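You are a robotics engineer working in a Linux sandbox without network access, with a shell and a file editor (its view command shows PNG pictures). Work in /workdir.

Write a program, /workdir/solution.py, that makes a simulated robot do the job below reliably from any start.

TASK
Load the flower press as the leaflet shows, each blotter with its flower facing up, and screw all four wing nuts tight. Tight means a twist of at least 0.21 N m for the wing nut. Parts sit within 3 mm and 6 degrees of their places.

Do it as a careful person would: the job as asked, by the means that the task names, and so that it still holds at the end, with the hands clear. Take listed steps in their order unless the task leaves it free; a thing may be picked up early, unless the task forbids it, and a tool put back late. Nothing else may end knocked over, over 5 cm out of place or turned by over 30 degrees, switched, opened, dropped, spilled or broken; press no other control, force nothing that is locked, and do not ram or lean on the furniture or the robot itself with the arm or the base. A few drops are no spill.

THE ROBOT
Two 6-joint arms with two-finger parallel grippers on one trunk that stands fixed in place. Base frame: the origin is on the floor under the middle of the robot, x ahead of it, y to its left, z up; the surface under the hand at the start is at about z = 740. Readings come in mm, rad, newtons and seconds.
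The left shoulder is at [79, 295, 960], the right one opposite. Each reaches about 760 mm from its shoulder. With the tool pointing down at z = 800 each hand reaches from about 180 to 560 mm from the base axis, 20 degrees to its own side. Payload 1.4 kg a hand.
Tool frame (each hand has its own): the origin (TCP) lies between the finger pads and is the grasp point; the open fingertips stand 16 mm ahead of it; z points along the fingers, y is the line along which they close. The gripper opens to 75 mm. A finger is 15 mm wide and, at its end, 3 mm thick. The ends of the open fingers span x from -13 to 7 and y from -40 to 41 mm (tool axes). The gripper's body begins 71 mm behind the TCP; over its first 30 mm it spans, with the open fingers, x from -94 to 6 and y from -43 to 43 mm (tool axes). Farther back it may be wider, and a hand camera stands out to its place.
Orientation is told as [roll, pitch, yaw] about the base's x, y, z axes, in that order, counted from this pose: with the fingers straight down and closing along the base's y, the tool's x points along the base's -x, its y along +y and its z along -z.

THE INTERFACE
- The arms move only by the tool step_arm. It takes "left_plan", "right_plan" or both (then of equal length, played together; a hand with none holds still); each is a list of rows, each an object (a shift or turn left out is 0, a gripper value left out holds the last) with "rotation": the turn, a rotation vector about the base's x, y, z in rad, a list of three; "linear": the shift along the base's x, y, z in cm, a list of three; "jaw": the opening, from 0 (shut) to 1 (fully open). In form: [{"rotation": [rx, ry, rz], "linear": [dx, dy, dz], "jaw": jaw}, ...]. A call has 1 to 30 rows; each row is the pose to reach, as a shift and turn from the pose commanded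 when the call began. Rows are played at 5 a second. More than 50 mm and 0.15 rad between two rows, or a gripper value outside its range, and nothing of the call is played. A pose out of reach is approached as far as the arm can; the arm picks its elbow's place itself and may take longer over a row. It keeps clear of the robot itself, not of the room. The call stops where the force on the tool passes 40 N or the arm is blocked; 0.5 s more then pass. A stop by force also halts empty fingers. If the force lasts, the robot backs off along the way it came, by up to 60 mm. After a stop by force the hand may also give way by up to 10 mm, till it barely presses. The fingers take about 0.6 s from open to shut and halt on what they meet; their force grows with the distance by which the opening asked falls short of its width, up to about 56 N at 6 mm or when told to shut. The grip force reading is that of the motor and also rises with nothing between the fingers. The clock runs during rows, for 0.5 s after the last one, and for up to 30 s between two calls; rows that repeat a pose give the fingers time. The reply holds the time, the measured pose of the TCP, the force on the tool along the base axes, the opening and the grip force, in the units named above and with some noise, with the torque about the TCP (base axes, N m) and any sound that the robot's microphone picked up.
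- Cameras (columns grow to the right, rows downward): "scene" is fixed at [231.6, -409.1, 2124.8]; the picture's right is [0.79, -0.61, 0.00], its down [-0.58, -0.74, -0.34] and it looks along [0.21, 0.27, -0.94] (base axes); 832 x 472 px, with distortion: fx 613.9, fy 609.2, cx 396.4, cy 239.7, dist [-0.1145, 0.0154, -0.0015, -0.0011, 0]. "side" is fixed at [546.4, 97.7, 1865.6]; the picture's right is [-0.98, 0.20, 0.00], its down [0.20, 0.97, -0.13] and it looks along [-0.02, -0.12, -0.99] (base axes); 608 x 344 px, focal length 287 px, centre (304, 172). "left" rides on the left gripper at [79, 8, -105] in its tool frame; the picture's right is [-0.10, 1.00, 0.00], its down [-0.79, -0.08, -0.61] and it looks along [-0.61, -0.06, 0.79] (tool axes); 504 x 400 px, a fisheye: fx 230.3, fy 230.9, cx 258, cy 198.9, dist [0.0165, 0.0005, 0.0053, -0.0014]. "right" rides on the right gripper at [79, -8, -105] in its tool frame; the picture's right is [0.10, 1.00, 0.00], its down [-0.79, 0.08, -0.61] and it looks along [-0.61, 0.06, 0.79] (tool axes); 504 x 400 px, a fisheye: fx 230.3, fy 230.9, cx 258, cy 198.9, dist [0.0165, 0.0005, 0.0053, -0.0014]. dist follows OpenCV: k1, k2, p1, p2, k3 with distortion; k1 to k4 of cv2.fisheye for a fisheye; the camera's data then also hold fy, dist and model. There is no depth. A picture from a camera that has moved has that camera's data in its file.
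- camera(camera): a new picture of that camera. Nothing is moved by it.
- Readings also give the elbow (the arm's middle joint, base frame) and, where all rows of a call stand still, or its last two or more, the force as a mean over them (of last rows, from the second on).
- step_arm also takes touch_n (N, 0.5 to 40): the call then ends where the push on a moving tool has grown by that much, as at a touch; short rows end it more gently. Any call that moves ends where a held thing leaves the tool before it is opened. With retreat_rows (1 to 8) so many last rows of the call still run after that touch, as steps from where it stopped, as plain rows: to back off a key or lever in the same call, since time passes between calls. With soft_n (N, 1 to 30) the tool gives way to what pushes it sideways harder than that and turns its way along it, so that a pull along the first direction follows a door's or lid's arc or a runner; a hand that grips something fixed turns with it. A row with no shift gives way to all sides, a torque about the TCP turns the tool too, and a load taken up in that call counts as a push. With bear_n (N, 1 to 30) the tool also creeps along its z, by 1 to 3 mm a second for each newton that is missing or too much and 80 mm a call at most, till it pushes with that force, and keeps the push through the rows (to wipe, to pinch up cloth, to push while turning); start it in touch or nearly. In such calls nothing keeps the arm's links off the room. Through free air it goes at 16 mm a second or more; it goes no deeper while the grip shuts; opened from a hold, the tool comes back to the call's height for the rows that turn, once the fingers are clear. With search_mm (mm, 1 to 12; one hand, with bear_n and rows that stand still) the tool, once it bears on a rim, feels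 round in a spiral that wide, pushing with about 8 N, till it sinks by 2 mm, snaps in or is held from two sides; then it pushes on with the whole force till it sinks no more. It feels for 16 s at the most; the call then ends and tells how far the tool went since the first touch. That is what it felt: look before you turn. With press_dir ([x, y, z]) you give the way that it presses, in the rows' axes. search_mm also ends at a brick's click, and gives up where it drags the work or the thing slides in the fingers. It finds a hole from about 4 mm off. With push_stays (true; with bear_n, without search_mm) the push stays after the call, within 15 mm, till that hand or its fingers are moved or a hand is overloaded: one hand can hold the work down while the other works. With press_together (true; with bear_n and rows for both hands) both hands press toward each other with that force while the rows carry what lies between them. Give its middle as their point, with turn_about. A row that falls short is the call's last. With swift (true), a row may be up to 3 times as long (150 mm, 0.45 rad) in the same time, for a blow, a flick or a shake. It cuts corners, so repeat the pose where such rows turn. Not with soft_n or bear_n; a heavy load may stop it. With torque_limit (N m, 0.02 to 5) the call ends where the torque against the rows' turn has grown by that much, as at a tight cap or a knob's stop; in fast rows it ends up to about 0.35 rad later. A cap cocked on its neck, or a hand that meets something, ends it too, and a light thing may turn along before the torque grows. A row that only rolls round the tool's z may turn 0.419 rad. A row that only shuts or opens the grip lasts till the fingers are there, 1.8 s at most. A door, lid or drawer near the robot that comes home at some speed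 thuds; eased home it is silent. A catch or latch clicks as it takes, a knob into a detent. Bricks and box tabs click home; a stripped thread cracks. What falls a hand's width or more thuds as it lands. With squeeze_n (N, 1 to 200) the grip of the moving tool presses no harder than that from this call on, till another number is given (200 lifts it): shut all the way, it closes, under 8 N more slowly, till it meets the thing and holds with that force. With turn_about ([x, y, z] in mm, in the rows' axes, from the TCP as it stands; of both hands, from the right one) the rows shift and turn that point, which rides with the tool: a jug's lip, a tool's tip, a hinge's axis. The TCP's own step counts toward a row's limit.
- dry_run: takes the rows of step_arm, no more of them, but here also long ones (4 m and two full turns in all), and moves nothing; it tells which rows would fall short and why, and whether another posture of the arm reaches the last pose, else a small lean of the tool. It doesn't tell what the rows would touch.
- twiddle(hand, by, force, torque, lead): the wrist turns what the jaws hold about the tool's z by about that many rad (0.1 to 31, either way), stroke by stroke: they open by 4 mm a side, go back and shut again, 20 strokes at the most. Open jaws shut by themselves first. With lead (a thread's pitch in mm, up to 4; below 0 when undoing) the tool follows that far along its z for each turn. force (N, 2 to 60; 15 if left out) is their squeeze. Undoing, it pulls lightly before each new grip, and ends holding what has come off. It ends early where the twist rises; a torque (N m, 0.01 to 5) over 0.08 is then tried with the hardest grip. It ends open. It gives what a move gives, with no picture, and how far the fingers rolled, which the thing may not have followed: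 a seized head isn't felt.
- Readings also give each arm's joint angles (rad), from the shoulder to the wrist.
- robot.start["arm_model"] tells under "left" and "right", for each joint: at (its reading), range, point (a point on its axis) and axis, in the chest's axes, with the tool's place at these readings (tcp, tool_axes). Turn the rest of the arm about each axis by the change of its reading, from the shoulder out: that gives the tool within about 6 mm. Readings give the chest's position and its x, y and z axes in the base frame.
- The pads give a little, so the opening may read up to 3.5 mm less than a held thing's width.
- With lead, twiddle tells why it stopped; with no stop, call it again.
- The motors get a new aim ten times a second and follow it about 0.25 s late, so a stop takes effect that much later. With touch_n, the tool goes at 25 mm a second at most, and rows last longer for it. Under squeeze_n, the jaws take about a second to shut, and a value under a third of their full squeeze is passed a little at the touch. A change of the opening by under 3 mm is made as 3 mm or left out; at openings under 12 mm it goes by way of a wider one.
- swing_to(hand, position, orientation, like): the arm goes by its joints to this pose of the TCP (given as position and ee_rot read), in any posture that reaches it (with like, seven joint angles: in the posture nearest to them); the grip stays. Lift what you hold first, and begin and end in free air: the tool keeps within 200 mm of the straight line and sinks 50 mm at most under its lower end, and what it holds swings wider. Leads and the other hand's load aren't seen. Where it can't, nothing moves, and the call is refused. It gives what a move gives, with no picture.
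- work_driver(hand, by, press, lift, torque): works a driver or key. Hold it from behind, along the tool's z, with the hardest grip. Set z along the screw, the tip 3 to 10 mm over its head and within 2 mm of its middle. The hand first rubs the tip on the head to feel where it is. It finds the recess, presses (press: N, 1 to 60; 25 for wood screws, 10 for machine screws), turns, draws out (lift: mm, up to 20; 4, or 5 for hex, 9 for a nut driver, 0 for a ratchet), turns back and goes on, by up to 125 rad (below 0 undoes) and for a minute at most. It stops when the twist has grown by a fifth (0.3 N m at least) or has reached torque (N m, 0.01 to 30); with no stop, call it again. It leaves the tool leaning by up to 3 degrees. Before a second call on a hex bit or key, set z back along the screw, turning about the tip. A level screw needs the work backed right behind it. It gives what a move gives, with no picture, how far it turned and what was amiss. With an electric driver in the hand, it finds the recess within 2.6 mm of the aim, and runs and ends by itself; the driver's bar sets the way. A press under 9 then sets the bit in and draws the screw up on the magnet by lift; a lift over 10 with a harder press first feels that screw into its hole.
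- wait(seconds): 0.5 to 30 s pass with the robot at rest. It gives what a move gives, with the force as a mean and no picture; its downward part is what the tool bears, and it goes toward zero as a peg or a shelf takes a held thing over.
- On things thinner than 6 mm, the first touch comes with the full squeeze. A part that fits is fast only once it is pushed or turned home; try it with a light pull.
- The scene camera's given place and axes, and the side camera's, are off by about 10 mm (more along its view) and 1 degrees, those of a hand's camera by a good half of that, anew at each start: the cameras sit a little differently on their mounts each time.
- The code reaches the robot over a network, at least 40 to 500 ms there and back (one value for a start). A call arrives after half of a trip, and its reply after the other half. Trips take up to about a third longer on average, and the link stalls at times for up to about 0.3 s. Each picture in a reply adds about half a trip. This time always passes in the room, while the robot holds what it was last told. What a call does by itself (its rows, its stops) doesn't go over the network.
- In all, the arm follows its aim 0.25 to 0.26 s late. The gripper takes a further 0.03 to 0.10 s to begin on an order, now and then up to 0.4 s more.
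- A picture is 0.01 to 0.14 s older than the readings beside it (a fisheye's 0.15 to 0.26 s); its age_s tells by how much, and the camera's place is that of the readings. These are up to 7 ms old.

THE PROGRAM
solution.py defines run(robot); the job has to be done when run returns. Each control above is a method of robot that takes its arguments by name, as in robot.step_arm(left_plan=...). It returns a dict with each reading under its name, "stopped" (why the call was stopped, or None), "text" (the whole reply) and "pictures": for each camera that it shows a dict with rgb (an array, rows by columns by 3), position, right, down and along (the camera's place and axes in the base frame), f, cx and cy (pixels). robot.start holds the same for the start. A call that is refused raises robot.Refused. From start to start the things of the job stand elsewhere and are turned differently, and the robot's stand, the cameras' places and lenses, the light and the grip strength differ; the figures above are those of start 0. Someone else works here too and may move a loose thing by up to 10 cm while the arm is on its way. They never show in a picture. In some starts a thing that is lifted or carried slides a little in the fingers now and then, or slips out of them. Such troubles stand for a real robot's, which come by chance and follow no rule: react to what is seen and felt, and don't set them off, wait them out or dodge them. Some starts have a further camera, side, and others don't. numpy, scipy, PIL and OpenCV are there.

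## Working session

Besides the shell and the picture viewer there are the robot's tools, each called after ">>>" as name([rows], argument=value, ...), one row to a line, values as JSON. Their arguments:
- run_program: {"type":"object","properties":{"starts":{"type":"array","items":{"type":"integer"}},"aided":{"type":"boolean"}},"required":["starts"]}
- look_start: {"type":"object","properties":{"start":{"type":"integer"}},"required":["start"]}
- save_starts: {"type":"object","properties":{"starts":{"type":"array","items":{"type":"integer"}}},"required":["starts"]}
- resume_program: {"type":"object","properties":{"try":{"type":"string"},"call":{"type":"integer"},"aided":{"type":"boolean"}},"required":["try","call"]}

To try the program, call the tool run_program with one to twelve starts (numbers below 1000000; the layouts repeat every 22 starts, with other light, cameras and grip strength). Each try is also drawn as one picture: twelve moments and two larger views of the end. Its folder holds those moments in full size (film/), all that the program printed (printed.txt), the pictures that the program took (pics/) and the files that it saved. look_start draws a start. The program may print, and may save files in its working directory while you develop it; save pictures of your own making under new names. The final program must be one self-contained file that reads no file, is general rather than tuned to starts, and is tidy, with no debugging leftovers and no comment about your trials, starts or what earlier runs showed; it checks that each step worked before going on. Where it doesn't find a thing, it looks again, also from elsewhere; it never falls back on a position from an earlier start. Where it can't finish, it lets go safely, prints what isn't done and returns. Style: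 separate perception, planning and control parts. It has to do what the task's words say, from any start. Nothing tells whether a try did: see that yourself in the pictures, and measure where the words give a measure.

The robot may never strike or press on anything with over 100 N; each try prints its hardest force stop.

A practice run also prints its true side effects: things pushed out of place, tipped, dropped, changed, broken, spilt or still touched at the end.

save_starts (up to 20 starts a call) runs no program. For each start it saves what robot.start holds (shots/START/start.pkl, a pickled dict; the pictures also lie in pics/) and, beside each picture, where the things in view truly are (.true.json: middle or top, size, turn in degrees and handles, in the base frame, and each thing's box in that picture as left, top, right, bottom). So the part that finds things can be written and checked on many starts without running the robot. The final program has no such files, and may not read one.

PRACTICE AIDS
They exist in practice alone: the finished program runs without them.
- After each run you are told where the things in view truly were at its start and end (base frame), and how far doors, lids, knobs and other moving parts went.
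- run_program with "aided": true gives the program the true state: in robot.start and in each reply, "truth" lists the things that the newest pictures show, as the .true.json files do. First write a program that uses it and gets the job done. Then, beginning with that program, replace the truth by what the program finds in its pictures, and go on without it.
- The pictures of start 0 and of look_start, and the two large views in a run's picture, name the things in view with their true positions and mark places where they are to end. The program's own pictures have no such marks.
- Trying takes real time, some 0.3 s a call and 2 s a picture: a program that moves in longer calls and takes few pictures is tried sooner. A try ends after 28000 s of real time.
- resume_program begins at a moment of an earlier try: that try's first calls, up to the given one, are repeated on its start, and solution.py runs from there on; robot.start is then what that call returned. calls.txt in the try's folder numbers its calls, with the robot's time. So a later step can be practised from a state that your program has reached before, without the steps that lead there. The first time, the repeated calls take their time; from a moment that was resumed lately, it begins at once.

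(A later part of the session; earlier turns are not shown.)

```bash
cd /workdir && cat src/p3_scene.py
```

```text
# ======================================================================================
# Perception: one estimate of the arms' errors and of all the things, refined by every picture
# ======================================================================================

class Arm:
    """An arm's kinematics, and the learned difference between its readings and where the tool truly is."""

    # Rows: joint offsets, sag per N m, backlash, twist of the arm's root, twist of the tool, and what is
    # left over at the present posture.
    EXPECTED = np.array([[0] * 6, [0, 0.6e-3, 1e-3, 5e-3, 2e-3, 0], [-1.7e-3, -0.3e-3, 0.2e-3, 0.2e-3, -0.3e-3, -0.5e-3],
                         [0, 0, 0, 0, -0.012, 0], [0] * 6, [0] * 6], float)
    DEVIATION = np.array([[0.012, 0.02, 0.015, 0.05, 0.035, 0.05], [1e-5, 1e-3, 1e-3, 3e-3, 3e-3, 1e-5],
                          [0.6e-3, 0.3e-3, 0.3e-3, 0.3e-3, 0.5e-3, 0.4e-3], [9, 9, 9, 0.005, 0.012, 0.005],
                          [1.5, 1.5, 2.0, 0.006, 0.006, 0.006], [0.5, 0.5, 0.5, 0.0015, 0.0015, 0.0015]])
    LINK_WEIGHTS = np.array([0.0, 12.8, 9.8, 3.9, 3.9, 5.9])
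    NEAREST_WRIST_X = 232.0
    carrier, found = None, True

    def __init__(self, model, chest, block):
        joints = [index for index, axis in enumerate(model["axis"]) if np.any(axis)]
        self.at, self.limits = np.array(model["at"])[joints], np.array(model["range"])[joints]
        self.points, self.axes = np.array(model["point"])[joints] + chest, unit(np.array(model["axis"])[joints])
        self.tool_at = squared_up(make_pose(np.array(model["tcp"]) + chest, np.array(model["tool_axes"]).T))
        self.block, self.errors = block, self.EXPECTED.copy()
        self.angles, self.slack = self.at.copy(), np.zeros(6)
        self.opening, self.mount, self.table_colour = FULL_OPENING, None, None
        self.pose = self.true_pose(self.angles)
        self._lay_out()

    def forward(self, angles):
        """The tool's pose and the joints' points and axes at these angles."""
        moved, points, axes = np.eye(4), [], []
        for point, axis, change in zip(self.points, self.axes, angles - self.at):
            points.append(apply(moved, point))
            axes.append(moved[:3, :3] @ axis)
            rotation = turn(axis * change)
            moved = moved @ make_pose(point - rotation @ point, rotation)
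        return moved @ self.tool_at, np.array(points), np.array(axes)

    def _lay_out(self):
        """Measures the links with the arm straight ahead and the tool down, for the inverse kinematics."""
        angles = self.at.copy()
        for _ in range(6):
            tool, points, axes = self.forward(angles)
            angles[0] += np.arctan2(axes[1, 0], axes[1, 1]) * axes[0, 2]
            angles[3:] += np.linalg.solve(axes[3:].T, turn_between(tool, TOOL_DOWN)) * (abs(axes[1, 0]) < 1e-3)
        wrist = points[5] + axes[5] * (axes[5] @ (points[4] - points[5]))
        self.straight, self.senses = angles, np.sign(axes.sum(1))
        self.wrist_in_tool = apply(inverse(tool), wrist)
        in_plane = np.vstack([points[:4], wrist]) @ [1, 0, -1j]
        self.links = np.diff(in_plane)

    def inverse(self, pose):
        """Angles that put the tool at the pose, and the room left to the limits (below 0: out of reach)."""
        wrist = apply(pose, self.wrist_in_tool) - self.points[0]
        bearing = np.arctan2(wrist[1], wrist[0])
        pitch, roll, spin = Rotation.from_matrix(turn(-UP * bearing) @ pose[:3, :3] @ TOOL_DOWN).as_euler("YXZ")
        root, upper, lower, last = self.links
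        span = np.hypot(*wrist[:2]) - 1j * wrist[2] - root - last * np.exp(1j * pitch)
        cosine = (abs(span) ** 2 - abs(upper) ** 2 - abs(lower) ** 2) / (2 * abs(upper * lower))
        elbow = np.arccos(np.clip(cosine, -1, 1)) - np.angle(lower / upper)
        shoulder = np.angle(span / (upper + lower * np.exp(1j * elbow)))
        angles = self.straight + self.senses * [bearing, shoulder, elbow, pitch - shoulder - elbow, roll, spin]
        stretch = (abs(upper) + abs(lower) - abs(span)) / 200
        return angles, min(stretch, (angles - self.limits[:, 0]).min(), (self.limits[:, 1] - angles).min())

    def deflection(self, angles):
        """How far each joint truly stands from its reading."""
        tool, points, axes = self.forward(angles)
        middles = np.array([points[0], points[1:3].mean(0), points[2:4].mean(0), points[4], points[5],
                            points[5] + 50 * tool[:3, 2]])
        levers = np.triu(np.ones((6, 6)))[..., None] * (middles[None] - points[:, None])
        torques = (np.cross(np.einsum("jlk,l->jk", levers, self.LINK_WEIGHTS), -UP) * axes).sum(1) / 1000
        return self.errors[0] + self.errors[1] * torques + self.errors[2] * self.slack

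    def _root_and_tip(self):
        root = make_pose(self.points[0])
        return nudged(root, self.errors[3]) @ inverse(root), nudged(np.eye(4), self.errors[4] + self.errors[5])

    def true_pose(self, angles):
        root, tip = self._root_and_tip()
        return root @ self.forward(angles + self.deflection(angles))[0] @ tip

    def angles_for(self, pose):
        """Readings at which the tool truly is at the pose, and the room left to the limits."""
        root, tip = self._root_and_tip()
        angles, room = self.inverse(inverse(root) @ pose @ inverse(tip))
        angles = angles - self.deflection(angles - self.errors[0])
        reading = self.forward(angles)[0]
        off_trunk = (apply(reading, self.wrist_in_tool)[0] - self.NEAREST_WRIST_X) / 200
        return angles, min(room, self.inverse(reading)[1], off_trunk)

    def room(self, *poses):
        return min(self.angles_for(pose)[1] for pose in poses)

    def set_angles(self, angles):
        self.slack = np.clip(self.slack + (angles - self.angles) / 0.003, -1, 1)
        self.angles = angles
        self.pose = self.true_pose(angles)

    @property
    def position(self):
        return self.pose[:3, 3]

    def shape(self):
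        return self.pose, hand_boxes(self.opening)

    def state(self):
        return self.errors

    def restore(self, state, change):
        self.errors = state + change.reshape(6, 6)
        self.pose = self.true_pose(self.angles)

    def twist_per_change(self):
        state, pose, columns = self.errors, self.pose, []
        for step in np.diag(self.DEVIATION.ravel() * 0.01):
            self.restore(state, step)
            columns.append(twist_between(pose, self.pose) / step.sum())
        self.errors, self.pose = state, pose
        return np.array(columns).T


class Scene:
    """The arms and the kit's things, with the joint covariance of all their states."""

    def __init__(self, start):
        self.covariance = np.zeros((0, 0))
        self.arms = {name: Arm(start["arm_model"][name], np.array(start["chest position"]),
                               self._new_block(Arm.DEVIATION.ravel())) for name in ("left", "right")}
        self.inventory = [Body(kind, self._new_block(np.zeros(6))) for kind in INVENTORY]
        self.base = self.inventory[INVENTORY.index("base")]
        self.members = [*self.arms.values(), *self.inventory]

    def _new_block(self, deviations):
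        size = len(self.covariance)
        self.covariance = np.pad(self.covariance, (0, len(deviations)))
        self.covariance[size:, size:] = np.diag(deviations ** 2)
        return slice(size, size + len(deviations))

    def known(self, *kinds):
        """The things whose place is known, of these kinds or of all."""
        return [body for body in self.inventory
                if all(link.found for link in body.chain()) and (body.kind in kinds or not kinds)]

    def missing(self, *kinds):
        return [body for body in self.inventory if not body.found and (body.kind in kinds or not kinds)]

    def loose(self, *kinds):
        """The known things that lie about, neither held nor part of the press."""
        return [body for body in self.known(*kinds) if body.carrier is None]

    def riding_on(self, carrier):
        """The body and all that has been put on it."""
        return [body for body in self.inventory if carrier in body.chain()]

    def relief(self, *left_out):
        return Relief([body for body in self.known() if body not in left_out and not isinstance(body.carrier, Arm)])

    def reset(self, body, pose, deviations, carrier=None):
        """Gives a body a new pose and carrier, with deviations in the carrier's axes, and forgets the old."""
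        body.put(pose, carrier)
        body.found, body.misses = True, 0
        body.freedom = np.maximum(deviations, spread(4, 4, 0.12, 0.08) if isinstance(carrier, Arm) else spread(4, 0, 0, 0.05))
        self.covariance[body.block] = self.covariance[:, body.block] = 0
        self.loosen(body, deviations)

    def loosen(self, body, deviations):
        self.covariance[body.block, body.block] += np.diag(np.square(deviations))

    def lose(self, body):
        body.put(body.pose, None)
        body.found, body.squash = False, 1.0

    def memento(self):
        return self.covariance.copy(), [member.state() for member in self.members]

    def go_back(self, memento, change=None):
        """Returns to an earlier estimate, with a change of its states if one is given."""
        self.covariance = memento[0].copy()
        change = np.zeros(len(self.covariance)) if change is None else change
        for member, state in zip(self.members, memento[1]):
            member.restore(state, change[member.block])

    def _impose(self, rows, surprise, deviations):
        gain = self.covariance @ rows.T @ np.linalg.inv(rows @ self.covariance @ rows.T + np.diag(np.square(deviations)))
        self.go_back(self.memento(), gain @ surprise)
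        self.covariance -= gain @ rows @ self.covariance

    def impose_height(self, body, point, height, deviation):
        """Takes in that a point of the body, given in its frame, is at this height."""
        place = apply(body.pose, point)
        rows = np.zeros((1, len(self.covariance)))
        rows[0, body.block] = np.r_[UP, np.cross(place - body.position, UP)] @ body.twist_per_change()
        self._impose(rows, [height - place[2]], [deviation])

    def impose_sighting(self, body, arm, pose, deviations):
        """Takes in a loose body's place and heading on the table, as reckoned from the arm."""
        rows, twists = np.zeros((6, len(self.covariance))), arm.twist_per_change()
        rows[:, body.block], rows[:, arm.block] = np.eye(6), -twists
        rows[:3, arm.block] -= np.cross(twists[3:].T, body.position - arm.position).T
        self._impose(rows[PLANAR], twist_between(body.pose, pose)[PLANAR], deviations[PLANAR])

    def sight(self, body, arm, pose, deviations):
        """Starts a loose body anew from a pose that is reckoned from the arm, and so shares its error."""
        self.reset(body, pose, deviations)
        self.loosen(body, spread(100, 0, 0, 1))
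        self.impose_sighting(body, arm, pose, np.maximum(deviations, 0.01))

    def arm_moved(self, arm, angles):
        """Takes new joint readings; what was learned for the old posture alone fades."""
        change = angles - arm.angles
        kept = 0.97 * np.exp(-np.linalg.norm(change) / 0.4) if np.abs(change).max() > 1.5e-3 else 1.0
        local = slice(arm.block.stop - 6, arm.block.stop)
        self.covariance[local] *= kept
        self.covariance[:, local] *= kept
        self.covariance[local, local] += np.diag((1 - kept ** 2) * Arm.DEVIATION[5] ** 2)
        arm.errors = arm.errors * np.array([1, 1, 1, 1, 1, kept])[:, None]
        arm.set_angles(angles)

    def blockers(self):
        return [(body.pose, body.boxes) for body in self.known()] + [arm.shape() for arm in self.arms.values()]

    def view_from(self, arm, picture):
        """The picture as a view, with its reference colour taken from the bare table in it."""
        view = View(picture, arm.pose @ arm.mount, arm.table_colour)
        view.blockers = self.blockers()
        across = np.arange(-260.0, 261.0, 13.0)
        points = grid(view.eye[0] + 60 + across, view.eye[1] + across, TABLE_Z).reshape(-1, 3)
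        points = points[view.shows(view.project(points)) & (points[:, 0] > 220) & (points[:, 0] < 650)]
        points = points[view.unhidden(points + UP)]
        if len(points):
            colours = view.sample(view.project(points)[None])[0]
            colours = colours[view.likeness(colours, "wood", 1.3) > 0.3]
            if len(colours) > 40:
                view.table_colour = arm.table_colour = np.median(colours, axis=0)
        return view

    def absorb(self, view, arm, bodies, least_support=0.4):
        """Refines the estimate by these bodies' edges in the view, and notes how well each is borne out.

        Nothing changes, and the result is False, if the picture bears out too few of the edges.
        """
        memento = self.memento()
        values, vectors = np.linalg.eigh(self.covariance)
        root = (vectors * np.sqrt(np.maximum(values, 0)))[:, values > 1e-14]
        size = root.shape[1]
        arm_twists = arm.twist_per_change()

        def settle(guess):
            self.go_back(memento, root @ guess[:size])
            view.pose, view.blockers = arm.pose @ arm.mount, self.blockers()

        def linearise():
            """The probes, and how they move with the unknowns and with each body's blur and shift in this picture."""
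            probes = lay_probes(view, bodies)
            if probes is None:
                return None, None
            motion, flaws = np.zeros((len(probes.points), len(root))), np.zeros((len(probes.points), 3 * len(bodies)))
            motion[:, arm.block] = -probes.motion(arm.position) @ arm_twists
            for index in np.unique(probes.owners):
                rows = probes.owners == index
                flaws[rows, 3 * index:3 * index + 3] = np.c_[np.full(rows.sum(), 0.4), 0.15 * probes.across[rows]]
                for link in bodies[index].chain():
                    twists = arm_twists if link is arm else link.twist_per_change()
                    motion[rows, link.block] += probes.motion(link.position)[rows] @ twists
            return probes, np.hstack([motion @ root, flaws])

        for body in bodies:
            body.seen = body.support = 0.0
        guess = np.zeros(size + 3 * len(bodies))
        settle(guess)
        probes, motion = linearise()
        if probes is None:
            return False
        doubt = np.percentile(np.linalg.norm(motion[:, :size], axis=1), 80)
        if doubt > 0.8:
            guess[:size] = probes.search(int(min(4 + 3 * doubt, 45))).best_guess(motion[:, :size])
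        for scales in ((2.5, 1.8), (1.3, 1.0), (0.8, 0.7, 0.7)):
            settle(guess)
            probes, motion = linearise()
            if probes is None:
                settle(0 * guess)
                return False
            probes.search(5)
            start = motion[:, :size] @ guess[:size]
            for scale in scales:
                targets, weights = probes.match(motion @ guess - start, scale)
                information = motion.T * weights @ motion + np.eye(len(guess))
                guess = np.linalg.solve(information, motion.T @ (weights * (targets + start)))

        weights = probes.match(motion @ guess - start, 1.5)[1]
        for index, body in enumerate(bodies):
            body.seen = probes.weight[probes.owners == index].sum()
            body.support = weights[probes.owners == index].sum() / max(body.seen, 1e-9)
        if weights.sum() < least_support * probes.weight.sum():
            settle(0 * guess)
            return False
        settle(guess)
        self.covariance = root @ np.linalg.inv(information)[:size, :size] @ root.T
        return True
```

```bash
cd /workdir && cat src/p3b_finder.py
```

```text
# ======================================================================================
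# Perception: finding the things whose place isn't known
# ======================================================================================

class Finder:
    """Brings views into the scene: follows the known things, drops those that are gone and finds missing ones.

    Each of its searches gives candidates for one kind of thing, as a pose and its deviations, the best first.
    """

    CELL = 2.5
    LEAST_SEEN, LEAST_SUPPORT = 10.0, 0.28

    def __init__(self, scene):
        self.scene = scene
        self.linked, self.found_by, self.inspected = False, {}, {}

    @staticmethod
    def _good_support(body):
        return {"tray": 0.5, "base": 0.42, "nut": 0.45}.get(body.kind, 0.65)

    def borne_out(self, body):
        """Whether the last view showed the body where it is thought to be."""
        return body.found and body.seen > self.LEAST_SEEN and body.support > self.LEAST_SUPPORT

    def observe(self, view, arm, seek=()):
        """Takes in a view, and seeks the missing things of these kinds in it."""
        scene = self.scene
        for body in scene.loose():
            scene.loosen(body, spread(0.3, 0, 0, 0.003) if body is scene.base else spread(0.1, 0, 0, 0.0005))
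        bodies = [body for body in scene.known() if self.linked or self.found_by[body] is arm]
        scene.absorb(view, arm, bodies)
        for body in bodies:
            if body.carrier in (None, arm) and body.seen > self.LEAST_SEEN and np.linalg.norm(body.position - view.eye) < 300:
                if body.support < self._good_support(body):
                    self._reconsider(view, arm, body)
                body.misses = body.misses + 1 if body.support < 0.22 else 0
                if body.misses >= 2 and body.carrier is None:
                    scene.lose(body)
        for kind in dict.fromkeys(INVENTORY):
            if kind in seek and scene.missing(kind):
                self._discover(view, arm, kind)

    def link(self, view, arm):
        """Ties the two arms' estimates together, by an observed view of the base that the other arm has found."""
        scene, memento = self.scene, self.scene.memento()
        for pose, deviations in self._search_base(view, arm):
            scene.impose_sighting(scene.base, arm, pose, deviations)
            self.linked = self._fit(view, arm, scene.base, self._good_support(scene.base))
        if not self.linked:
            scene.go_back(memento)

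    def _fit(self, view, arm, body, least_support):
        return self.scene.absorb(view, arm, self.scene.riding_on(body), least_support) and self.borne_out(body)

    def _reconsider(self, view, arm, body):
        """Tries other poses for a body that fits badly, and keeps one if it fits much better."""
        scene, memento, seen, support = self.scene, self.scene.memento(), body.seen, body.support
        options = [(body.pose, body.freedom)]
        if body.carrier is None:
            body.found = False
            options += [option for option in self._search(view, arm, body.kind)
                        if np.linalg.norm(option[0][:3, 3] - body.position) < (130 if support < 0.22 else 40)][:1]
            body.found = True
        for pose, deviations in options[::-1]:
            if body.carrier:
                scene.loosen(body, deviations)
            else:
                scene.sight(body, arm, pose, deviations)
            if self._fit(view, arm, body, self._good_support(body) - 0.1) and body.support > support + 0.12:
                return
            scene.go_back(memento)
            view.pose, body.seen, body.support = arm.pose @ arm.mount, seen, support

    def _discover(self, view, arm, kind):
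        new = list(zip(self.scene.missing(kind), self._search(view, arm, kind)))
        for body, (pose, deviations) in new:
            self.scene.sight(body, arm, pose, deviations)
            self.found_by[body] = arm
        for body, _ in new:
            if not self._fit(view, arm, body, self._good_support(body) - 0.15):
                self.scene.lose(body)

    def _search(self, view, arm, kind):
        if kind == "tray":
            return self._search_tray(view, arm)
        if not self.scene.known("tray"):
            return []
        if kind == "base":
            return self._search_base(view, arm)
        return self._search_brass(view, arm, kind) if kind in BRASS else self._search_plates(view, arm, kind)

    def _in_bounds(self, position):
        """Whether a loose thing can be there; behind the trays stands the leaflet with its pictures of them."""
        trays = self.scene.known("tray")
        places = np.abs([apply(inverse(tray.pose), position)[:2] for tray in trays])
        if len(trays) < 2:
            return bool(np.all(places < [TRAY_X, TRAY_Y]))
        return position[0] < max(tray.position[0] for tray in trays) + TRAY_X + 60 and places[:, 1].min() < TRAY_Y + 110

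    def _unexplained(self, view, arm, kinds):
        """An image that is 1 where the picture shows neither the hand nor a known thing of these kinds."""
        image = view.past_hand(arm).copy()
        for body in self.scene.known(*kinds):
            for part in body.parts:
                outline = view.project(apply(body.pose, part))
                if np.ptp(outline, axis=0).max() < view.size[0]:
                    fill_outline(image, outline, 0)
        return cv2.erode(image, np.ones((5, 5)))

    def _placements(self, view, marks, yaws, least):
        """Poses on the table, best first, at which weighted marks cover high values of their images.

        Each mark is an image, points at one height in the thing's frame, and their weights.
        """
        xs, ys = view.eye[0] + np.arange(-120, 400, self.CELL), view.eye[1] + np.arange(-380, 380, self.CELL)
        scores = np.zeros((len(yaws), len(xs), len(ys)), np.float32)
        for image, points, weights in marks:
            flat = view.sample(view.project(grid(xs, ys, TABLE_Z + points[0, 2])), image.astype(np.float32))
            half = int(np.linalg.norm(points[:, :2], axis=1).max() / self.CELL) + 1
            for score, yaw in zip(scores, yaws):
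                kernel = np.zeros((2 * half + 1,) * 2, np.float32)
                cells = np.round((points @ turn(UP * yaw).T)[:, :2] / self.CELL).astype(int) + half
                np.add.at(kernel, tuple(cells.T), weights)
                score += cv2.filter2D(flat, -1, kernel, borderType=cv2.BORDER_CONSTANT)
        best = scores.max(0)
        while best.max() > least:
            i, j = np.unravel_index(best.argmax(), best.shape)
            yield level_pose(xs[i], ys[j], TABLE_Z, yaws[scores[:, i, j].argmax()])
            best[max(i - 24, 0):i + 25, max(j - 16, 0):j + 17] = 0

    @staticmethod
    def _border_mark(image, edges, inward=4.0, outward=5.0):
        """A mark that rewards the image just inside the edges and penalises it just outside."""
        points = np.vstack([edges.points - inward * edges.outward, edges.points + outward * edges.outward])
        return image, points, np.repeat([1.0, -1.0], len(edges.points)) / len(edges.points)

    def _search_tray(self, view, arm):
        """Seeks a tray by its lining; the end with the small parts faces the robot's middle."""
        image = view.mask_of("lining") * self._unexplained(view, arm, ["tray"])
        mark = self._border_mark(image, Edges.rectangle(TRAY_X, TRAY_Y, TRAY_HEIGHT, "lining"), 6.0, 8.0)
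        return [(pose @ level_pose(0, 0, 0, np.pi * (pose[1, 3] < 0)), spread(15, 0, 0, 0.06))
                for pose in itertools.islice(self._placements(view, [mark], np.arange(-0.3, 0.31, 0.025), 0.33), 1)]

    def _search_plates(self, view, arm, kind):
        """Seeks plates at the height of the trays, and once the press is in use at its heights too."""
        image = (view.mask_of(kind) - 0.5) * self._unexplained(view, arm, [kind])
        for level in (TRAY_REST, 30.0, 50.0, STUD_TOP)[:4 if self.scene.base.found else 1]:
            edges = Edges.rectangle(PLATE_LENGTH / 2, PLATE_WIDTH / 2, level + THICKNESS[kind], kind)
            marks = [self._border_mark(image, edges), self._border_mark(image * 0.5, edges, 11.0, 9.0)]
            found = []
            for pose in self._placements(view, marks, np.arange(-1.56, 1.57, 0.06), 0.85) if (image > 0).sum() > 400 else ():
                if self._in_bounds(pose[:3, 3]):
                    pose, deviations = self._plate_at_rest(view, kind, raised(pose, level + underside(kind)))
                    if abs(pose[2, 3] - TABLE_Z - level - underside(kind)) < 16:
                        found.append((pose, deviations))
            if found:
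                return found
        return []

    def _plate_at_rest(self, view, kind, pose):
        """A plate's pose, moved along the line of sight onto what bears it, and its deviations."""
        seated = view.on_level(pose[:3, 3], TABLE_Z + TRAY_REST + underside(kind))
        for tray in self.scene.known("tray"):
            x, y, _ = apply(inverse(tray.pose), seated)
            if abs(x) < 12 and np.abs(y - PLATE_SEATS_Y).min() < 9 and abs(wrap(yaw_of(pose) - yaw_of(tray.pose), np.pi)) < 0.15:
                return make_pose(seated, pose[:3, :3]), spread(3, 0.1, 0.001, 0.05)
        under = grid(np.arange(4, PLATE_LENGTH - 3, 2), np.arange(4, PLATE_WIDTH - 3, 2), 0) - [PLATE_LENGTH / 2, PLATE_WIDTH / 2, 0]
        heights = self.scene.relief().height(apply(pose, under))
        position = view.on_level(pose[:3, 3], (heights.max() + np.percentile(heights, 90)) / 2 + underside(kind))
        deviations = spread(4, 0.2, 0.002, 0.05) if np.ptp(heights) < 1 else np.array([4, 4, 4, 0.2, 0.12, 0.05])
        return make_pose(position, pose[:3, :3]), deviations

    def _search_base(self, view, arm):
        """Seeks the base by its outline, and by its studs or the top plates on it."""
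        base, free = self.scene.base, self._unexplained(view, arm, ["tray"])
        logs = cv2.GaussianBlur(np.log(view.rgb + 12), (0, 0), 1.0)
        edginess = np.clip(np.linalg.norm(np.dstack(np.gradient(logs, axis=(0, 1))), axis=2) / 0.05, 0, 1)
        marks = [self._border_mark(edginess * free, base.edges[0], 0.0, -9.0)]
        plates = sorted((body for body in self.scene.riding_on(base) if body.kind in PLATES), key=lambda body: body.local[2, 3])
        tops = {body.local[1, 3] > 0: body for body in plates}.values()
        for top in tops:
            edges = Edges(apply(top.local, top.edges[0].points), top.edges[0].outward @ top.local[:3, :3].T, top.kind)
            marks.append(self._border_mark(view.mask_of(top.kind) * free / len(tops), edges))
        steel = cv2.dilate((view.likeness(view.rgb, "steel", 1.2) > 0.4).astype(np.float32), np.ones((3, 3)))
        for z in () if plates else np.linspace(BASE_HEIGHT + 6, STUD_TOP - 4, 4):
            studs = np.array([stud_tip(*stud) for stud in STUDS]) + UP * (z - STUD_TOP)
            marks.append((steel * free, np.vstack([studs, studs + [0, 12, 0], studs - [0, 12, 0]]), np.repeat([2, -1, -1], 4) / 32))
        placements = self._placements(view, marks, yaw_of(base.pose) + np.arange(-0.6, 0.61, 0.03), 0.6)
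        return [(pose, spread(4, 0, 0, 0.04)) for pose in itertools.islice(placements, 1) if self._in_bounds(pose[:3, 3])]

    def _search_brass(self, view, arm, kind):
        evidence = self.brass_evidence(view, arm)
        blobs = cv2.morphologyEx((evidence > 0.3).astype(np.uint8), cv2.MORPH_CLOSE, np.ones((3, 3)))
        _, _, statistics, centres = cv2.connectedComponentsWithStats(blobs)
        relief, found = self.scene.relief(), []
        for area, centre in zip(statistics[1:, cv2.CC_STAT_AREA], centres[1:]):
            line = view.eye + view.rays(centre) * np.arange(40.0, 330.0)[:, None]
            for spot in line[line[:, 2] < relief.height(line) + 6][:1]:
                if 50 < area * (np.linalg.norm(spot - view.eye) / view.focal[0]) ** 2 < 1200 and self._in_bounds(spot):
                    found.append(self.identify([(view, evidence)], spot))
        found = sorted((result for result in found if result[1] == kind and result[0] > 0.3), key=lambda result: -result[0])
        return [result[2:] for index, result in enumerate(found)
                if all(np.linalg.norm(result[2][:3, 3] - better[2][:3, 3]) > 12 for better in found[:index])]

    def brass_evidence(self, view, arm):
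        """An image that is 1 on brass, below 0 on other things, and 0 on the hand, known brass and the yellow flower."""
        view.blockers = self.scene.blockers()
        return ((1.6 * view.likeness(view.rgb, "nut") - 0.6) * self._unexplained(view, arm, BRASS + ("yellow",))).astype(np.float32)

    def identify(self, sightings, spot):
        """What brass thing lies near the spot and how, from views with their evidence: score, kind, pose, deviations."""
        cell = 0.8
        across = np.arange(-40, 41) * cell
        ground = float(np.median(self.scene.relief().height(spot + grid(across[32:49], across[32:49], 0))))
        plane = grid(spot[0] + across, spot[1] + across, ground + 6)
        patches = []
        for view, evidence in sightings:
            in_sight = view.unhidden((plane + 12 * unit(view.eye - plane)).reshape(-1, 3)).reshape(plane.shape[:2])
            patches.append(view.sample(view.project(plane), evidence) * in_sight)

        def overlap(kind, pose, slack):
            """The brass that the thing's outline explains at its best shift, that per area, and the shifted pose."""
            sums, area = 0, 0
            for (view, _), patch in zip(sightings, patches):
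                stencil = np.zeros(patch.shape, np.float32)
                for part in BRASS_PARTS[kind]:
                    fill_outline(stencil, (view.on_level(apply(pose, part), ground + 6) - plane[0, 0])[:, 1::-1] / cell, 1.0)
                padded = cv2.copyMakeBorder(patch, *[slack] * 4, cv2.BORDER_CONSTANT)
                sums, area = sums + cv2.matchTemplate(padded, stencil, cv2.TM_CCORR), area + stencil.sum()
            shift = (np.array(np.unravel_index(sums.argmax(), sums.shape)) - slack) * cell
            return sums.max(), sums.max() / max(area, 1), shifted(pose, np.r_[shift, 0])

        results = []
        for kind, pose, on_peg in self._brass_rests(spot, ground):
            explained, share, pose = overlap(kind, pose, 5 if on_peg else 14)
            deviations = spread(1.5, 0.1, 0.002, 0.15) if on_peg else spread(2, 1.0, 0.15, 0.15)
            deviations[5] *= kind == "nut"
            results.append((explained * (1.15 if on_peg else 1), share, kind, pose, deviations))
        return max(results, key=lambda result: result[0])[1:]

    def adopt(self, sightings, arm, spot, body):
        """Enters the missing body as what these views, the last of them the arm's present one, show at the spot."""
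        share, kind, pose, deviations = self.identify(sightings, spot)
        if share < 0.25 or kind != body.kind:
            return False
        self.scene.sight(body, arm, pose, deviations * 0.6)
        self.scene.absorb(sightings[-1][0], arm, [body], self.LEAST_SUPPORT)
        self.inspected[body] = body.position
        return True

    def is_settled(self, body):
        """Whether a loose brass thing sits on a peg, or has been inspected where it lies."""
        pegs = [apply(tray.pose, [x, SMALL_PARTS_Y, TRAY_REST]) for tray in self.scene.known("tray") for x in PEGS_X[body.kind]]
        places = (pegs if lean_of(body.pose) < 0.05 else []) + [self.inspected.get(body, np.zeros(3))]
        return np.linalg.norm(places - body.position, axis=1).min() < 4

    def find_wings(self, view, arm, nut):
        """Finds anew how a nut on its stud is turned; False if it isn't to be seen there."""
        scene, pose, fits = self.scene, nut.pose, []
        for yaw in np.arange(8) * np.pi / 8:
            memento = scene.memento()
            scene.reset(nut, pose @ level_pose(0, 0, 0, yaw), spread(0.15, 1.5, 0.003, 0.15), scene.base)
            scene.absorb(view, arm, [nut], 0.0)
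            fits.append((nut.support, nut.seen, scene.memento()))
            scene.go_back(memento)
        nut.support, nut.seen, best = max(fits, key=lambda fit: fit[0])
        if self.borne_out(nut):
            scene.go_back(best)
        view.pose = arm.pose @ arm.mount
        return self.borne_out(nut)

    def _brass_rests(self, spot, ground):
        """The ways in which a washer or a nut can rest near the spot: kind, pose, and whether it is on its peg."""
        yaws = np.arange(24) * np.pi / 12
        yield "washer", level_pose(*spot[:2], ground + underside("washer"), 0), False
        for lean, yaw in itertools.product(NUT_REST_LEANS, yaws):
            rotation = turn(UP * yaw) @ turn([0, lean, 0])
            yield "nut", make_pose([*spot[:2], ground - (np.vstack(BRASS_PARTS["nut"]) @ rotation[2]).min()], rotation), False
        for tray, kind in itertools.product(self.scene.known("tray"), BRASS):
            for peg in apply(tray.pose, [[x, SMALL_PARTS_Y, TRAY_REST + (kind == "washer")] for x in PEGS_X[kind]]):
                if np.linalg.norm(peg - spot) < 15:
                    yield from ((kind, level_pose(*peg, yaw), True) for yaw in yaws[:12 if kind == "nut" else 1])
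```

```bash
cd /workdir && cat src/p4_planning.py src/p5_control.py
```

```text
# ======================================================================================
# Planning: where parts belong, how to take them, where to put them, and the ways there
# ======================================================================================

TRAVEL_Z = 865.0
WORK_X = 335.0
LEAST_ROOM = 0.03
PITCHES = np.arange(-0.54, 0.67, 0.06)
SQUEEZE = {"felt": 6.0, "nut": 15.0}


def leaflet_steps():
    """The parts in the leaflet's order, each with its seat in the base's frame."""
    steps, top = [], BASE_HEIGHT
    for layer in LAYERS:
        steps += [(kind, level_pose(0, stack * STUD_Y, top + underside(kind), 0)) for kind, stack in zip(layer, (1, -1))]
        top += THICKNESS[layer[0]]
    for kind in BRASS:
        steps += [(kind, level_pose(*stud_tip(*stud)[:2], top + underside(kind), 0)) for stud in STUDS]
        top += THICKNESS["washer"]
    return steps


def heading_of(pose):
    """The yaw at which a tool closes along the pose's y axis."""
    return np.arctan2(-pose[0, 1], pose[1, 1])


def lies_over(body):
    return body.kind == "nut" and lean_of(body.pose) > 0.5


def route(arm, goal):
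    """Poses that take the tool to the goal: directly if it is near, else up, across by the joints and down."""
    twist = twist_between(arm.pose, goal)
    if np.linalg.norm(twist[:2]) < 20 and np.linalg.norm(twist[3:]) < 0.25:
        return [goal]

    def aloft(pose):
        return raised(pose, max(0.0, TRAVEL_Z - pose[2, 3]))

    first, last = (arm.angles_for(aloft(pose))[0] for pose in (arm.pose, goal))
    shares = np.linspace(0, 1, int(np.abs(last - first).max() / 0.12) + 2)
    return [aloft(arm.true_pose(first + (last - first) * share)) for share in shares] + [goal]


def viewpoint(arm, point, distance, swing=0.0):
    """The most upright pose in reach that aims the tool at the point, turned aside by the swing; None if there is none."""
    bearing = np.arctan2(*(point - arm.points[0])[1::-1])
    for pitch in PITCHES[PITCHES > -0.01]:
        pose = tool_pose(point, 0.6 * bearing + swing, pitch) @ make_pose(-UP * distance)
        if arm.room(pose) > LEAST_ROOM:
            return pose
    return None


def finger_points(levels, openings):
    """Points, in the tool frame, that outline the fingers at these levels and openings."""
    return np.array([[x, side * (opening / 2 + depth), level]
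                     for level, back, thickness in zip(levels, *finger_at(np.array(levels)))
                     for x in np.linspace(back, FINGER_FRONT, 5) for depth in (0, thickness)
                     for side in (-1, 1) for opening in openings])


@functools.lru_cache(maxsize=None)
def hand_points(opening, width):
    """Points on the fingertips as they close, and points on the rest of the hand and its camera."""
    rest = [finger_points([-10.0, -25.0, -40.0, -55.0], [opening]),
            grid(np.linspace(-94, 6, 6), np.linspace(-43, 43, 5), -71).reshape(-1, 3),
            grid([50, 75, 100], [-30, 0, 30], -100).reshape(-1, 3)]
    return finger_points([16.0, 12.0, 7.0, 1.0], np.linspace(opening, width, 3)), np.vstack(rest)


def headroom(relief, pose, opening, width, within=2):
    """How far the hand at the pose is above all that stands within so many mm of its fingertips, or near the rest."""
    tips, rest = (apply(pose, points) for points in hand_points(round(opening), round(width)))
    return min((tips[:, 2] - relief.height(tips, within)).min(), (rest[:, 2] - relief.height(rest, 10)).min() - 6)


class Grasp:
    """A pinch on a body, told relative to it so that it follows the estimate.

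    The pads close along the body's y turned by the heading. They meet it at pad_x in the tool frame, so
    deep from the fingertips; a plate is taken so far along from its middle.
    """

    def __init__(self, arm, body, heading, pitch, along=0.0, pad_x=0.0, slack=0.0, depth=0.0):
        self.arm, self.body, self.heading, self.pitch = arm, body, heading, pitch
        self.along, self.pad_x, self.slack, self.depth = along, pad_x, slack, depth
        self.follow()

    def follow(self):
        """Takes in the body's present pose, and gives the tool's."""
        if self.body.kind in PLATES:
            self.line = self.body.pose @ level_pose(self.along, 0, 0, self.heading)
            self.contacts = apply(self.line, [[0, side * PLATE_WIDTH / 2, 0] for side in (-1, 1)])
        else:
            rotation, points = turn(UP * (heading_of(self.body.pose) + self.heading)), apply(self.body.pose, self.body.points)
            reaches = [side * points @ rotation[:, 1] for side in (-1, 1)]
            self.contacts = np.array([points[reach > reach.max() - 0.6].mean(0) for reach in reaches])
            self.line = make_pose(self.contacts.mean(0), rotation)
        self.width = (self.contacts[1] - self.contacts[0]) @ self.line[:3, 1]
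        return self.pose

    @property
    def opening(self):
        return self.width + self.slack

    @property
    def pose(self):
        return self.line @ tool_pose(np.zeros(3), 0, self.pitch) @ make_pose([-self.pad_x, 0, self.depth - FINGER_TIP])

    def hold(self):
        """How far both contacts lie within the pads."""
        x, _, z = apply(inverse(self.pose), self.contacts).T
        return min((FINGER_TIP - z).min(), 1.5 * (FINGER_FRONT - x).min(), 1.5 * (x - finger_at(z)[0]).min())

    def go_deep(self, relief, within):
        """Takes the greatest useful depth at which the hand is clear, and gives the share of it that holds."""
        wanted = {"washer": 4.0, "nut": 6.0}.get(self.body.kind) or underside(self.body.kind) + 2.5
        for self.depth in np.arange(wanted, 0.9, -0.75):
            if headroom(relief, self.pose, self.opening, self.width, within) > within / 8:
                return self.hold() / wanted
        return 0.0

    def lean_left(self):
        """The lean that the body keeps if the hand then pitches as far toward upright as it can."""
        x, _, z = self.pose[:3, :3].T @ self.body.pose[:3, 2]
        pitch = np.arctan2(-x, -z)
        return np.arccos(np.clip(np.hypot(x, z) * np.cos(pitch - np.clip(pitch, PITCHES[0], PITCHES[-1])), -1, 1))


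def grasps_of(scene, body):
    """The grasps on the body that are in reach and clear of the other things, the best first."""
    relief, scored = scene.relief(body), []
    lying = lies_over(body)
    headings = np.arange(24) * np.pi / 12 if lying or body.kind == "washer" else (0.0, np.pi)
    alongs = (0.0, -14.0, 14.0, -28.0, 28.0, -42.0, 42.0) if body.kind in PLATES else (0.0,)
    pitches = PITCHES[::2] if len(headings) > 2 else PITCHES
    for arm, heading, pitch, along in itertools.product(scene.arms.values(), headings, pitches, alongs):
        grasp = Grasp(arm, body, heading, pitch, along, depth=4.0)
        skew = np.linalg.norm(np.diff(apply(inverse(grasp.line), grasp.contacts)[:, 0])) / grasp.width
        room = arm.room(grasp.pose)
        if room < LEAST_ROOM or skew > 0.6 or arm.room(raised(grasp.pose, 40)) < 0:
            continue
        for pad_x, slack in itertools.product((0.0, 3.5 * np.sign(pitch)) if lying else (0.0,), (13.0, 7.0)):
            grasp = Grasp(arm, body, heading, pitch, along, pad_x, slack)
            roomy, tight = grasp.go_deep(relief, 4), grasp.go_deep(relief, 2)
            if tight > 0.2:
                score = 0.6 * roomy + 0.6 * tight + 0.03 * slack + 2 * min(room, 0.12) - 0.006 * abs(along) - 0.6 * skew
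                score -= 0.5 * grasp.lean_left() + 0.1 * abs(pitch) if lying else 0.5 * abs(pitch)
                scored.append((score - 0.05 * abs(heading_of(grasp.pose)) + 1e-4 * body.position[1] * np.sign(arm.points[0, 1]), grasp))
    return [grasp for _, grasp in sorted(scored, key=lambda pair: -pair[0])]


def lying_on(scene, body):
    """The loose plates that rest on the body."""
    points = apply(body.pose, grid(*(np.arange(low + 2, high - 1, 2) for low, high in body.boxes[0].T[:2]), 0))
    return [other for other in scene.loose(*PLATES) if other is not body and other.position[2] > body.position[2] + 1
            and (Relief([other]).height(points) > body.position[2]).mean() > 0.03]


def plan_loading(scene, body, seat):
    """A grasp with which one hand brings the body to the seat, and the seat turned to suit it; None if there is none."""
    if lies_over(body) or lying_on(scene, body):
        return None
    base = scene.base.pose
    if body.kind in PLATES:
        yaws = [np.pi * round(wrap(yaw_of(body.pose) - yaw_of(base)) / np.pi)]
    else:
        yaws = np.arange(24) * np.pi / 12
    seats = [seat @ level_pose(0, 0, 0, yaw) for yaw in yaws]
    for grasp in grasps_of(scene, body)[:150]:
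        tools = [base @ turned @ inverse(body.pose) @ grasp.pose for turned in seats]
        rooms = np.array([grasp.arm.room(tool, raised(tool, 60)) for tool in tools])
        if rooms.max() > LEAST_ROOM:
            ease = np.minimum(rooms, 0.2) - 0.03 * np.abs([heading_of(tool) for tool in tools]) - (rooms <= LEAST_ROOM)
            return grasp, seats[ease.argmax()]
    return None


def plan_putting_down(scene, arm, body, near, reserved):
    """A tool pose that sets the held body on bare table, as upright as can be and close to a point; None if there is none.

    Reserved are poses of the base that have to stay free.
    """
    relief = Relief([other for other in scene.known() if other is not body], [(pose, scene.base) for pose in reserved])
    table_edge = max(tray.position[0] for tray in scene.known("tray")) - 300
    spots = grid(np.arange(230, 460, 15.0), np.arange(-420, 421, 15.0), TABLE_Z).reshape(-1, 3)
    spots = spots[np.argsort(np.linalg.norm(spots[:, :2] - near, axis=1))]
    tools = [tool_pose(np.zeros(3), yaw, pitch) for yaw in np.arange(-9, 10) * np.pi / 12 for pitch in PITCHES]

    def awkwardness(tool):
        pose = tool @ body.local
        return lean_of(pose) + (0.3 * abs(yaw_of(pose)) if body.kind in PLATES else 0.04 * abs(wrap(heading_of(tool), np.pi)))

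    for tool in sorted(tools, key=awkwardness)[:120]:
        lowest = min(apply(tool @ body.local, body.points)[:, 2].min(),
                     apply(tool, hand_points(round(arm.opening), round(arm.opening))[0])[:, 2].min())
        tool = shifted(tool, np.r_[-(tool @ body.local)[:2, 3], 1.5 - lowest])
        footprint = apply(tool @ body.local, body.edges[0].points)
        places = spots[:, None] + footprint
        free = (relief.gap(places).min(1) > (22 if body.kind in PLATES else 45)) & (places[..., 0].min(1) > table_edge)
        for spot in spots[free][:60:4]:
            pose = shifted(tool, spot)
            if arm.room(pose, raised(pose, 50)) > LEAST_ROOM and headroom(relief, pose, arm.opening + 14, arm.opening) > 0:
                return pose
    return None


def base_outline(pose):
    return apply(pose, Edges.rectangle(BASE_LENGTH / 2, BASE_WIDTH / 2, 0, "wood").points)


def base_route(scene):
    """Poses along which the base slides out from between the trays to where the hands reach its studs from above."""
    trays, poses = Relief(scene.known("tray")), [scene.base.pose]

    def cost(pose):
        return 0.05 * abs(pose[1, 3]) + 25 * abs(yaw_of(pose)) - min(trays.gap(base_outline(pose)).min(), 16)

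    for _ in range(60):
        (x, y), yaw = poses[-1][:2, 3], yaw_of(poses[-1])
        options = [level_pose(x + np.clip(WORK_X - x, -12, 12), y + shift, TABLE_Z, yaw + swing)
                   for shift in (0, -3, 3, -8, 8) for swing in (0, -0.02, 0.02)]
        best = min(options, key=cost)
        if np.allclose(best, poses[-1]):
            break
        poses.append(best)
    return poses


def in_the_way(scene, poses):
    """The loose parts that the base would meet along these poses."""
    swept = Relief([], [(pose, scene.base) for pose in poses])
    return [body for body in scene.loose(*PLATES, *BRASS) if swept.gap(apply(body.pose, body.points)).min() < 4]


def plan_base_grip(scene, poses):
    """An arm, its tool's pose in the base's frame, and the openings to enter and to hold with; None if there is none.

    The fingers spread between the two near studs, or between the boards once these are on.
    """
    parts = scene.riding_on(scene.base)
    top = max([BASE_HEIGHT] + [body.local[2, 3] + underside(body.kind) for body in parts if body.kind in PLATES])
    if sum(body.kind == "board" for body in parts) == 2:
        point, inward, openings = [-20.0, 0, top], [3.0, 0, -7.0], (20.0, 38.0)
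    else:
        point, inward, openings = [-HOLE_X, 0, STUD_TOP], [7.0, 0, min(6.0, STUD_TOP - top - 22)], (50.0, FULL_OPENING)
    arms = sorted(scene.arms.values(), key=lambda arm: abs(arm.points[0, 1] - scene.base.position[1]))
    for pitch, arm in itertools.product(PITCHES[PITCHES > -0.01], arms):
        local = tool_pose(point, 0, pitch) @ make_pose(inward)
        if arm.room(raised(poses[0] @ local, 50), *(pose @ local for pose in poses[::3] + poses[-1:])) > LEAST_ROOM:
            return arm, local, openings
    return None


def turning_range(arm, point):
    """The lowest and the highest yaw between which the upright tool turns about the point."""
    yaws = np.arange(-3.1, 3.11, 0.05)
    runs, _ = ndimage.label([arm.room(tool_pose(point, yaw)) > 0.02 for yaw in yaws])
    longest = yaws[runs == np.bincount(runs, runs > 0).argmax()]
    return (longest[0], longest[-1]) if runs.any() else (0.0, 0.0)


def turning_arm(scene, stud):
    """The arm that turns a nut on this stud of the base best, and its range of yaws."""
    point = apply(scene.base.pose, stud_tip(*stud))
    ranges = [(arm, turning_range(arm, point)) for arm in scene.arms.values()]
    return max(ranges, key=lambda pair: min(np.ptp(pair[1]), 3.5) - 0.001 * abs(pair[0].points[0, 1] - point[1]))


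# ======================================================================================
# Control: one hand's moves, grips and looks
# ======================================================================================

class Setback(Exception):
    """A step didn't work as planned."""


class Hand:
    """Drives one arm by the poses its tool is truly to have, and feeds the scene with its readings and pictures."""

    ROWS_PER_CALL = 30

    def __init__(self, robot, finder, name):
        self.robot, self.finder, self.scene, self.name = robot, finder, finder.scene, name
        self.arm, self.side = self.scene.arms[name], 1 if name == "left" else -1
        self.take_in(robot.start)
        self.commanded, self.lag, self.view = self.reading, np.zeros(6), None
        picture = robot.start["pictures"][name]
        camera = make_pose(picture["position"], np.array([picture["right"], picture["down"], picture["along"]]).T)
        self.arm.mount = squared_up(inverse(self.reading) @ camera)

    @property
    def pose(self):
        return self.arm.pose

    @property
    def held(self):
        return next((body for body in self.scene.known() if body.carrier is self.arm), None)

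    def take_in(self, reply):
        rotation = Rotation.from_euler("xyz", reply[self.name + "_ee_rot"]).as_matrix() @ TOOL_DOWN
        self.reading = make_pose(reply[self.name + "_position"], rotation)
        self.twist_torque = reply[self.name + "_torque"][2]
        self.arm.opening = reply[self.name + "_width"]
        self.scene.arm_moved(self.arm, self.arm.inverse(self.reading)[0])

    def play(self, commands, opening=None, **options):
        """Plays poses, given as the readings they are to bring; False if a torque limit ended them."""
        for first in range(0, len(commands), self.ROWS_PER_CALL):
            part = commands[first:first + self.ROWS_PER_CALL]
            twists = [twist_between(self.commanded, command) for command in part]
            rows = [{"linear": (twist[:3] / 10).tolist(), "rotation": twist[3:].tolist()} for twist in twists]
            if opening is not None:
                rows[0]["jaw"] = float(np.clip(opening / FULL_OPENING, 0, 1))
            reply = self.robot.step_arm(**{self.name + "_plan": rows}, **options)
            self.take_in(reply)
            self.commanded = self.reading if reply["stopped"] else part[-1]
            if reply["stopped"] and "torque_limit" in options:
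                return False
            if reply["stopped"]:
                raise Setback(f"the {self.name} hand stopped: {reply['stopped']}")
        return True

    def reading_for(self, pose):
        return self.arm.forward(self.arm.angles_for(pose)[0])[0]

    def glide(self, ends, speeds, turn_rate=0.13, hold=1, **options):
        """Goes straight from command to command, at so many mm and rad a row."""
        commands = [self.commanded]
        for end, speed in zip(ends, np.broadcast_to(speeds, len(ends))):
            start = commands[-1]
            twist = twist_between(start, end)
            rows = int(np.ceil(max(np.linalg.norm(twist[:3]) / speed, np.linalg.norm(twist[3:]) / turn_rate, 1)))
            commands += [nudged(start, twist * (row + 1) / rows) for row in range(rows)]
        return self.play(commands[1:] + commands[-1:] * hold, **options)

    def move(self, *poses, speed=35.0, **options):
        return self.glide([self.reading_for(pose) for pose in poses], speed, **options)

    def travel(self, goal, **options):
        self.move(*route(self.arm, goal), **options)

    def shift(self, height, speed=12.0, **options):
        """Moves the command straight up or down."""
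        self.glide([raised(self.commanded, height)], speed, **options)

    def descend(self, goal, speed=4.0, may_touch=False):
        """Comes down onto the pose from above, aiming off by the lag that the last descent left.

        The joints' friction makes the arm end the same way whenever it comes the same way.
        """
        command = nudged(self.reading_for(goal), self.lag)
        run_up = [raised(command, 8)] * 3 if self.pose[2, 3] < goal[2, 3] + 5 else []
        self.glide(run_up + [command], [15.0] * len(run_up) + [speed])
        lag = twist_between(self.reading, self.commanded)
        lag[2] = self.lag[2] if may_touch else lag[2]
        self.lag = np.clip(lag, -spread(8, 7, 0.04, 0.04), spread(8, 16, 0.04, 0.04))

    def settle(self, goal, tolerance, speed=4.0):
        """Descends onto the pose until it is met; the distance that is left."""
        for _ in range(4):
            self.descend(goal, speed)
            miss = np.abs(self.pose[:3, 3] - goal[:3, 3]).max()
            if miss < tolerance:
                break
        return miss

    def stir(self, radius):
        """Leads the command round a widening level spiral and back, so that a pressed hole can find its stud."""
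        shares = np.arange(1, 21) / 20
        circle = np.stack([np.cos(5 * np.pi * shares), np.sin(5 * np.pi * shares), 0 * shares], 1)
        self.play([shifted(self.commanded, radius * (0.4 + 0.6 * share) * way) for share, way in zip(shares, circle)]
                  + [self.commanded] * 2)

    def set_opening(self, opening, squeeze=200.0):
        self.play([self.commanded] * 2, opening, squeeze_n=squeeze)

    def picture(self):
        return self.robot.camera(camera=self.name)["pictures"][self.name]

    def look(self, seek=()):
        if self.held:
            self.scene.loosen(self.held, spread(0.1, 0.15, 0.003, 0.003))
        self.view = self.scene.view_from(self.arm, self.picture())
        self.finder.observe(self.view, self.arm, seek)

    def calibrate_camera(self):
        """Fits the camera's mount to pictures of the fingers; how well they bear it out."""
        shots = []
        for opening in (34.0, 46.0, 60.0, FULL_OPENING):
            self.set_opening(opening)
            shots.append((self.picture(), self.arm.opening))
        self.arm.mount, support = fit_mount(shots, self.arm.mount)
        return support


class Crew:
    """The two hands, of which one works while the other waits at its own side."""

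    def __init__(self, robot, finder):
        self.hands = [Hand(robot, finder, name) for name in finder.scene.arms]

    def call(self, arm):
        for hand in self.hands:
            if hand.arm is not arm and (hand.pose[1, 3] * hand.side < 290 or hand.pose[2, 3] < TRAVEL_Z - 15):
                self.park(hand)
        return next(hand for hand in self.hands if hand.arm is arm)

    @staticmethod
    def park(hand):
        hand.travel(tool_pose([310, 380 * hand.side, 930]))
```

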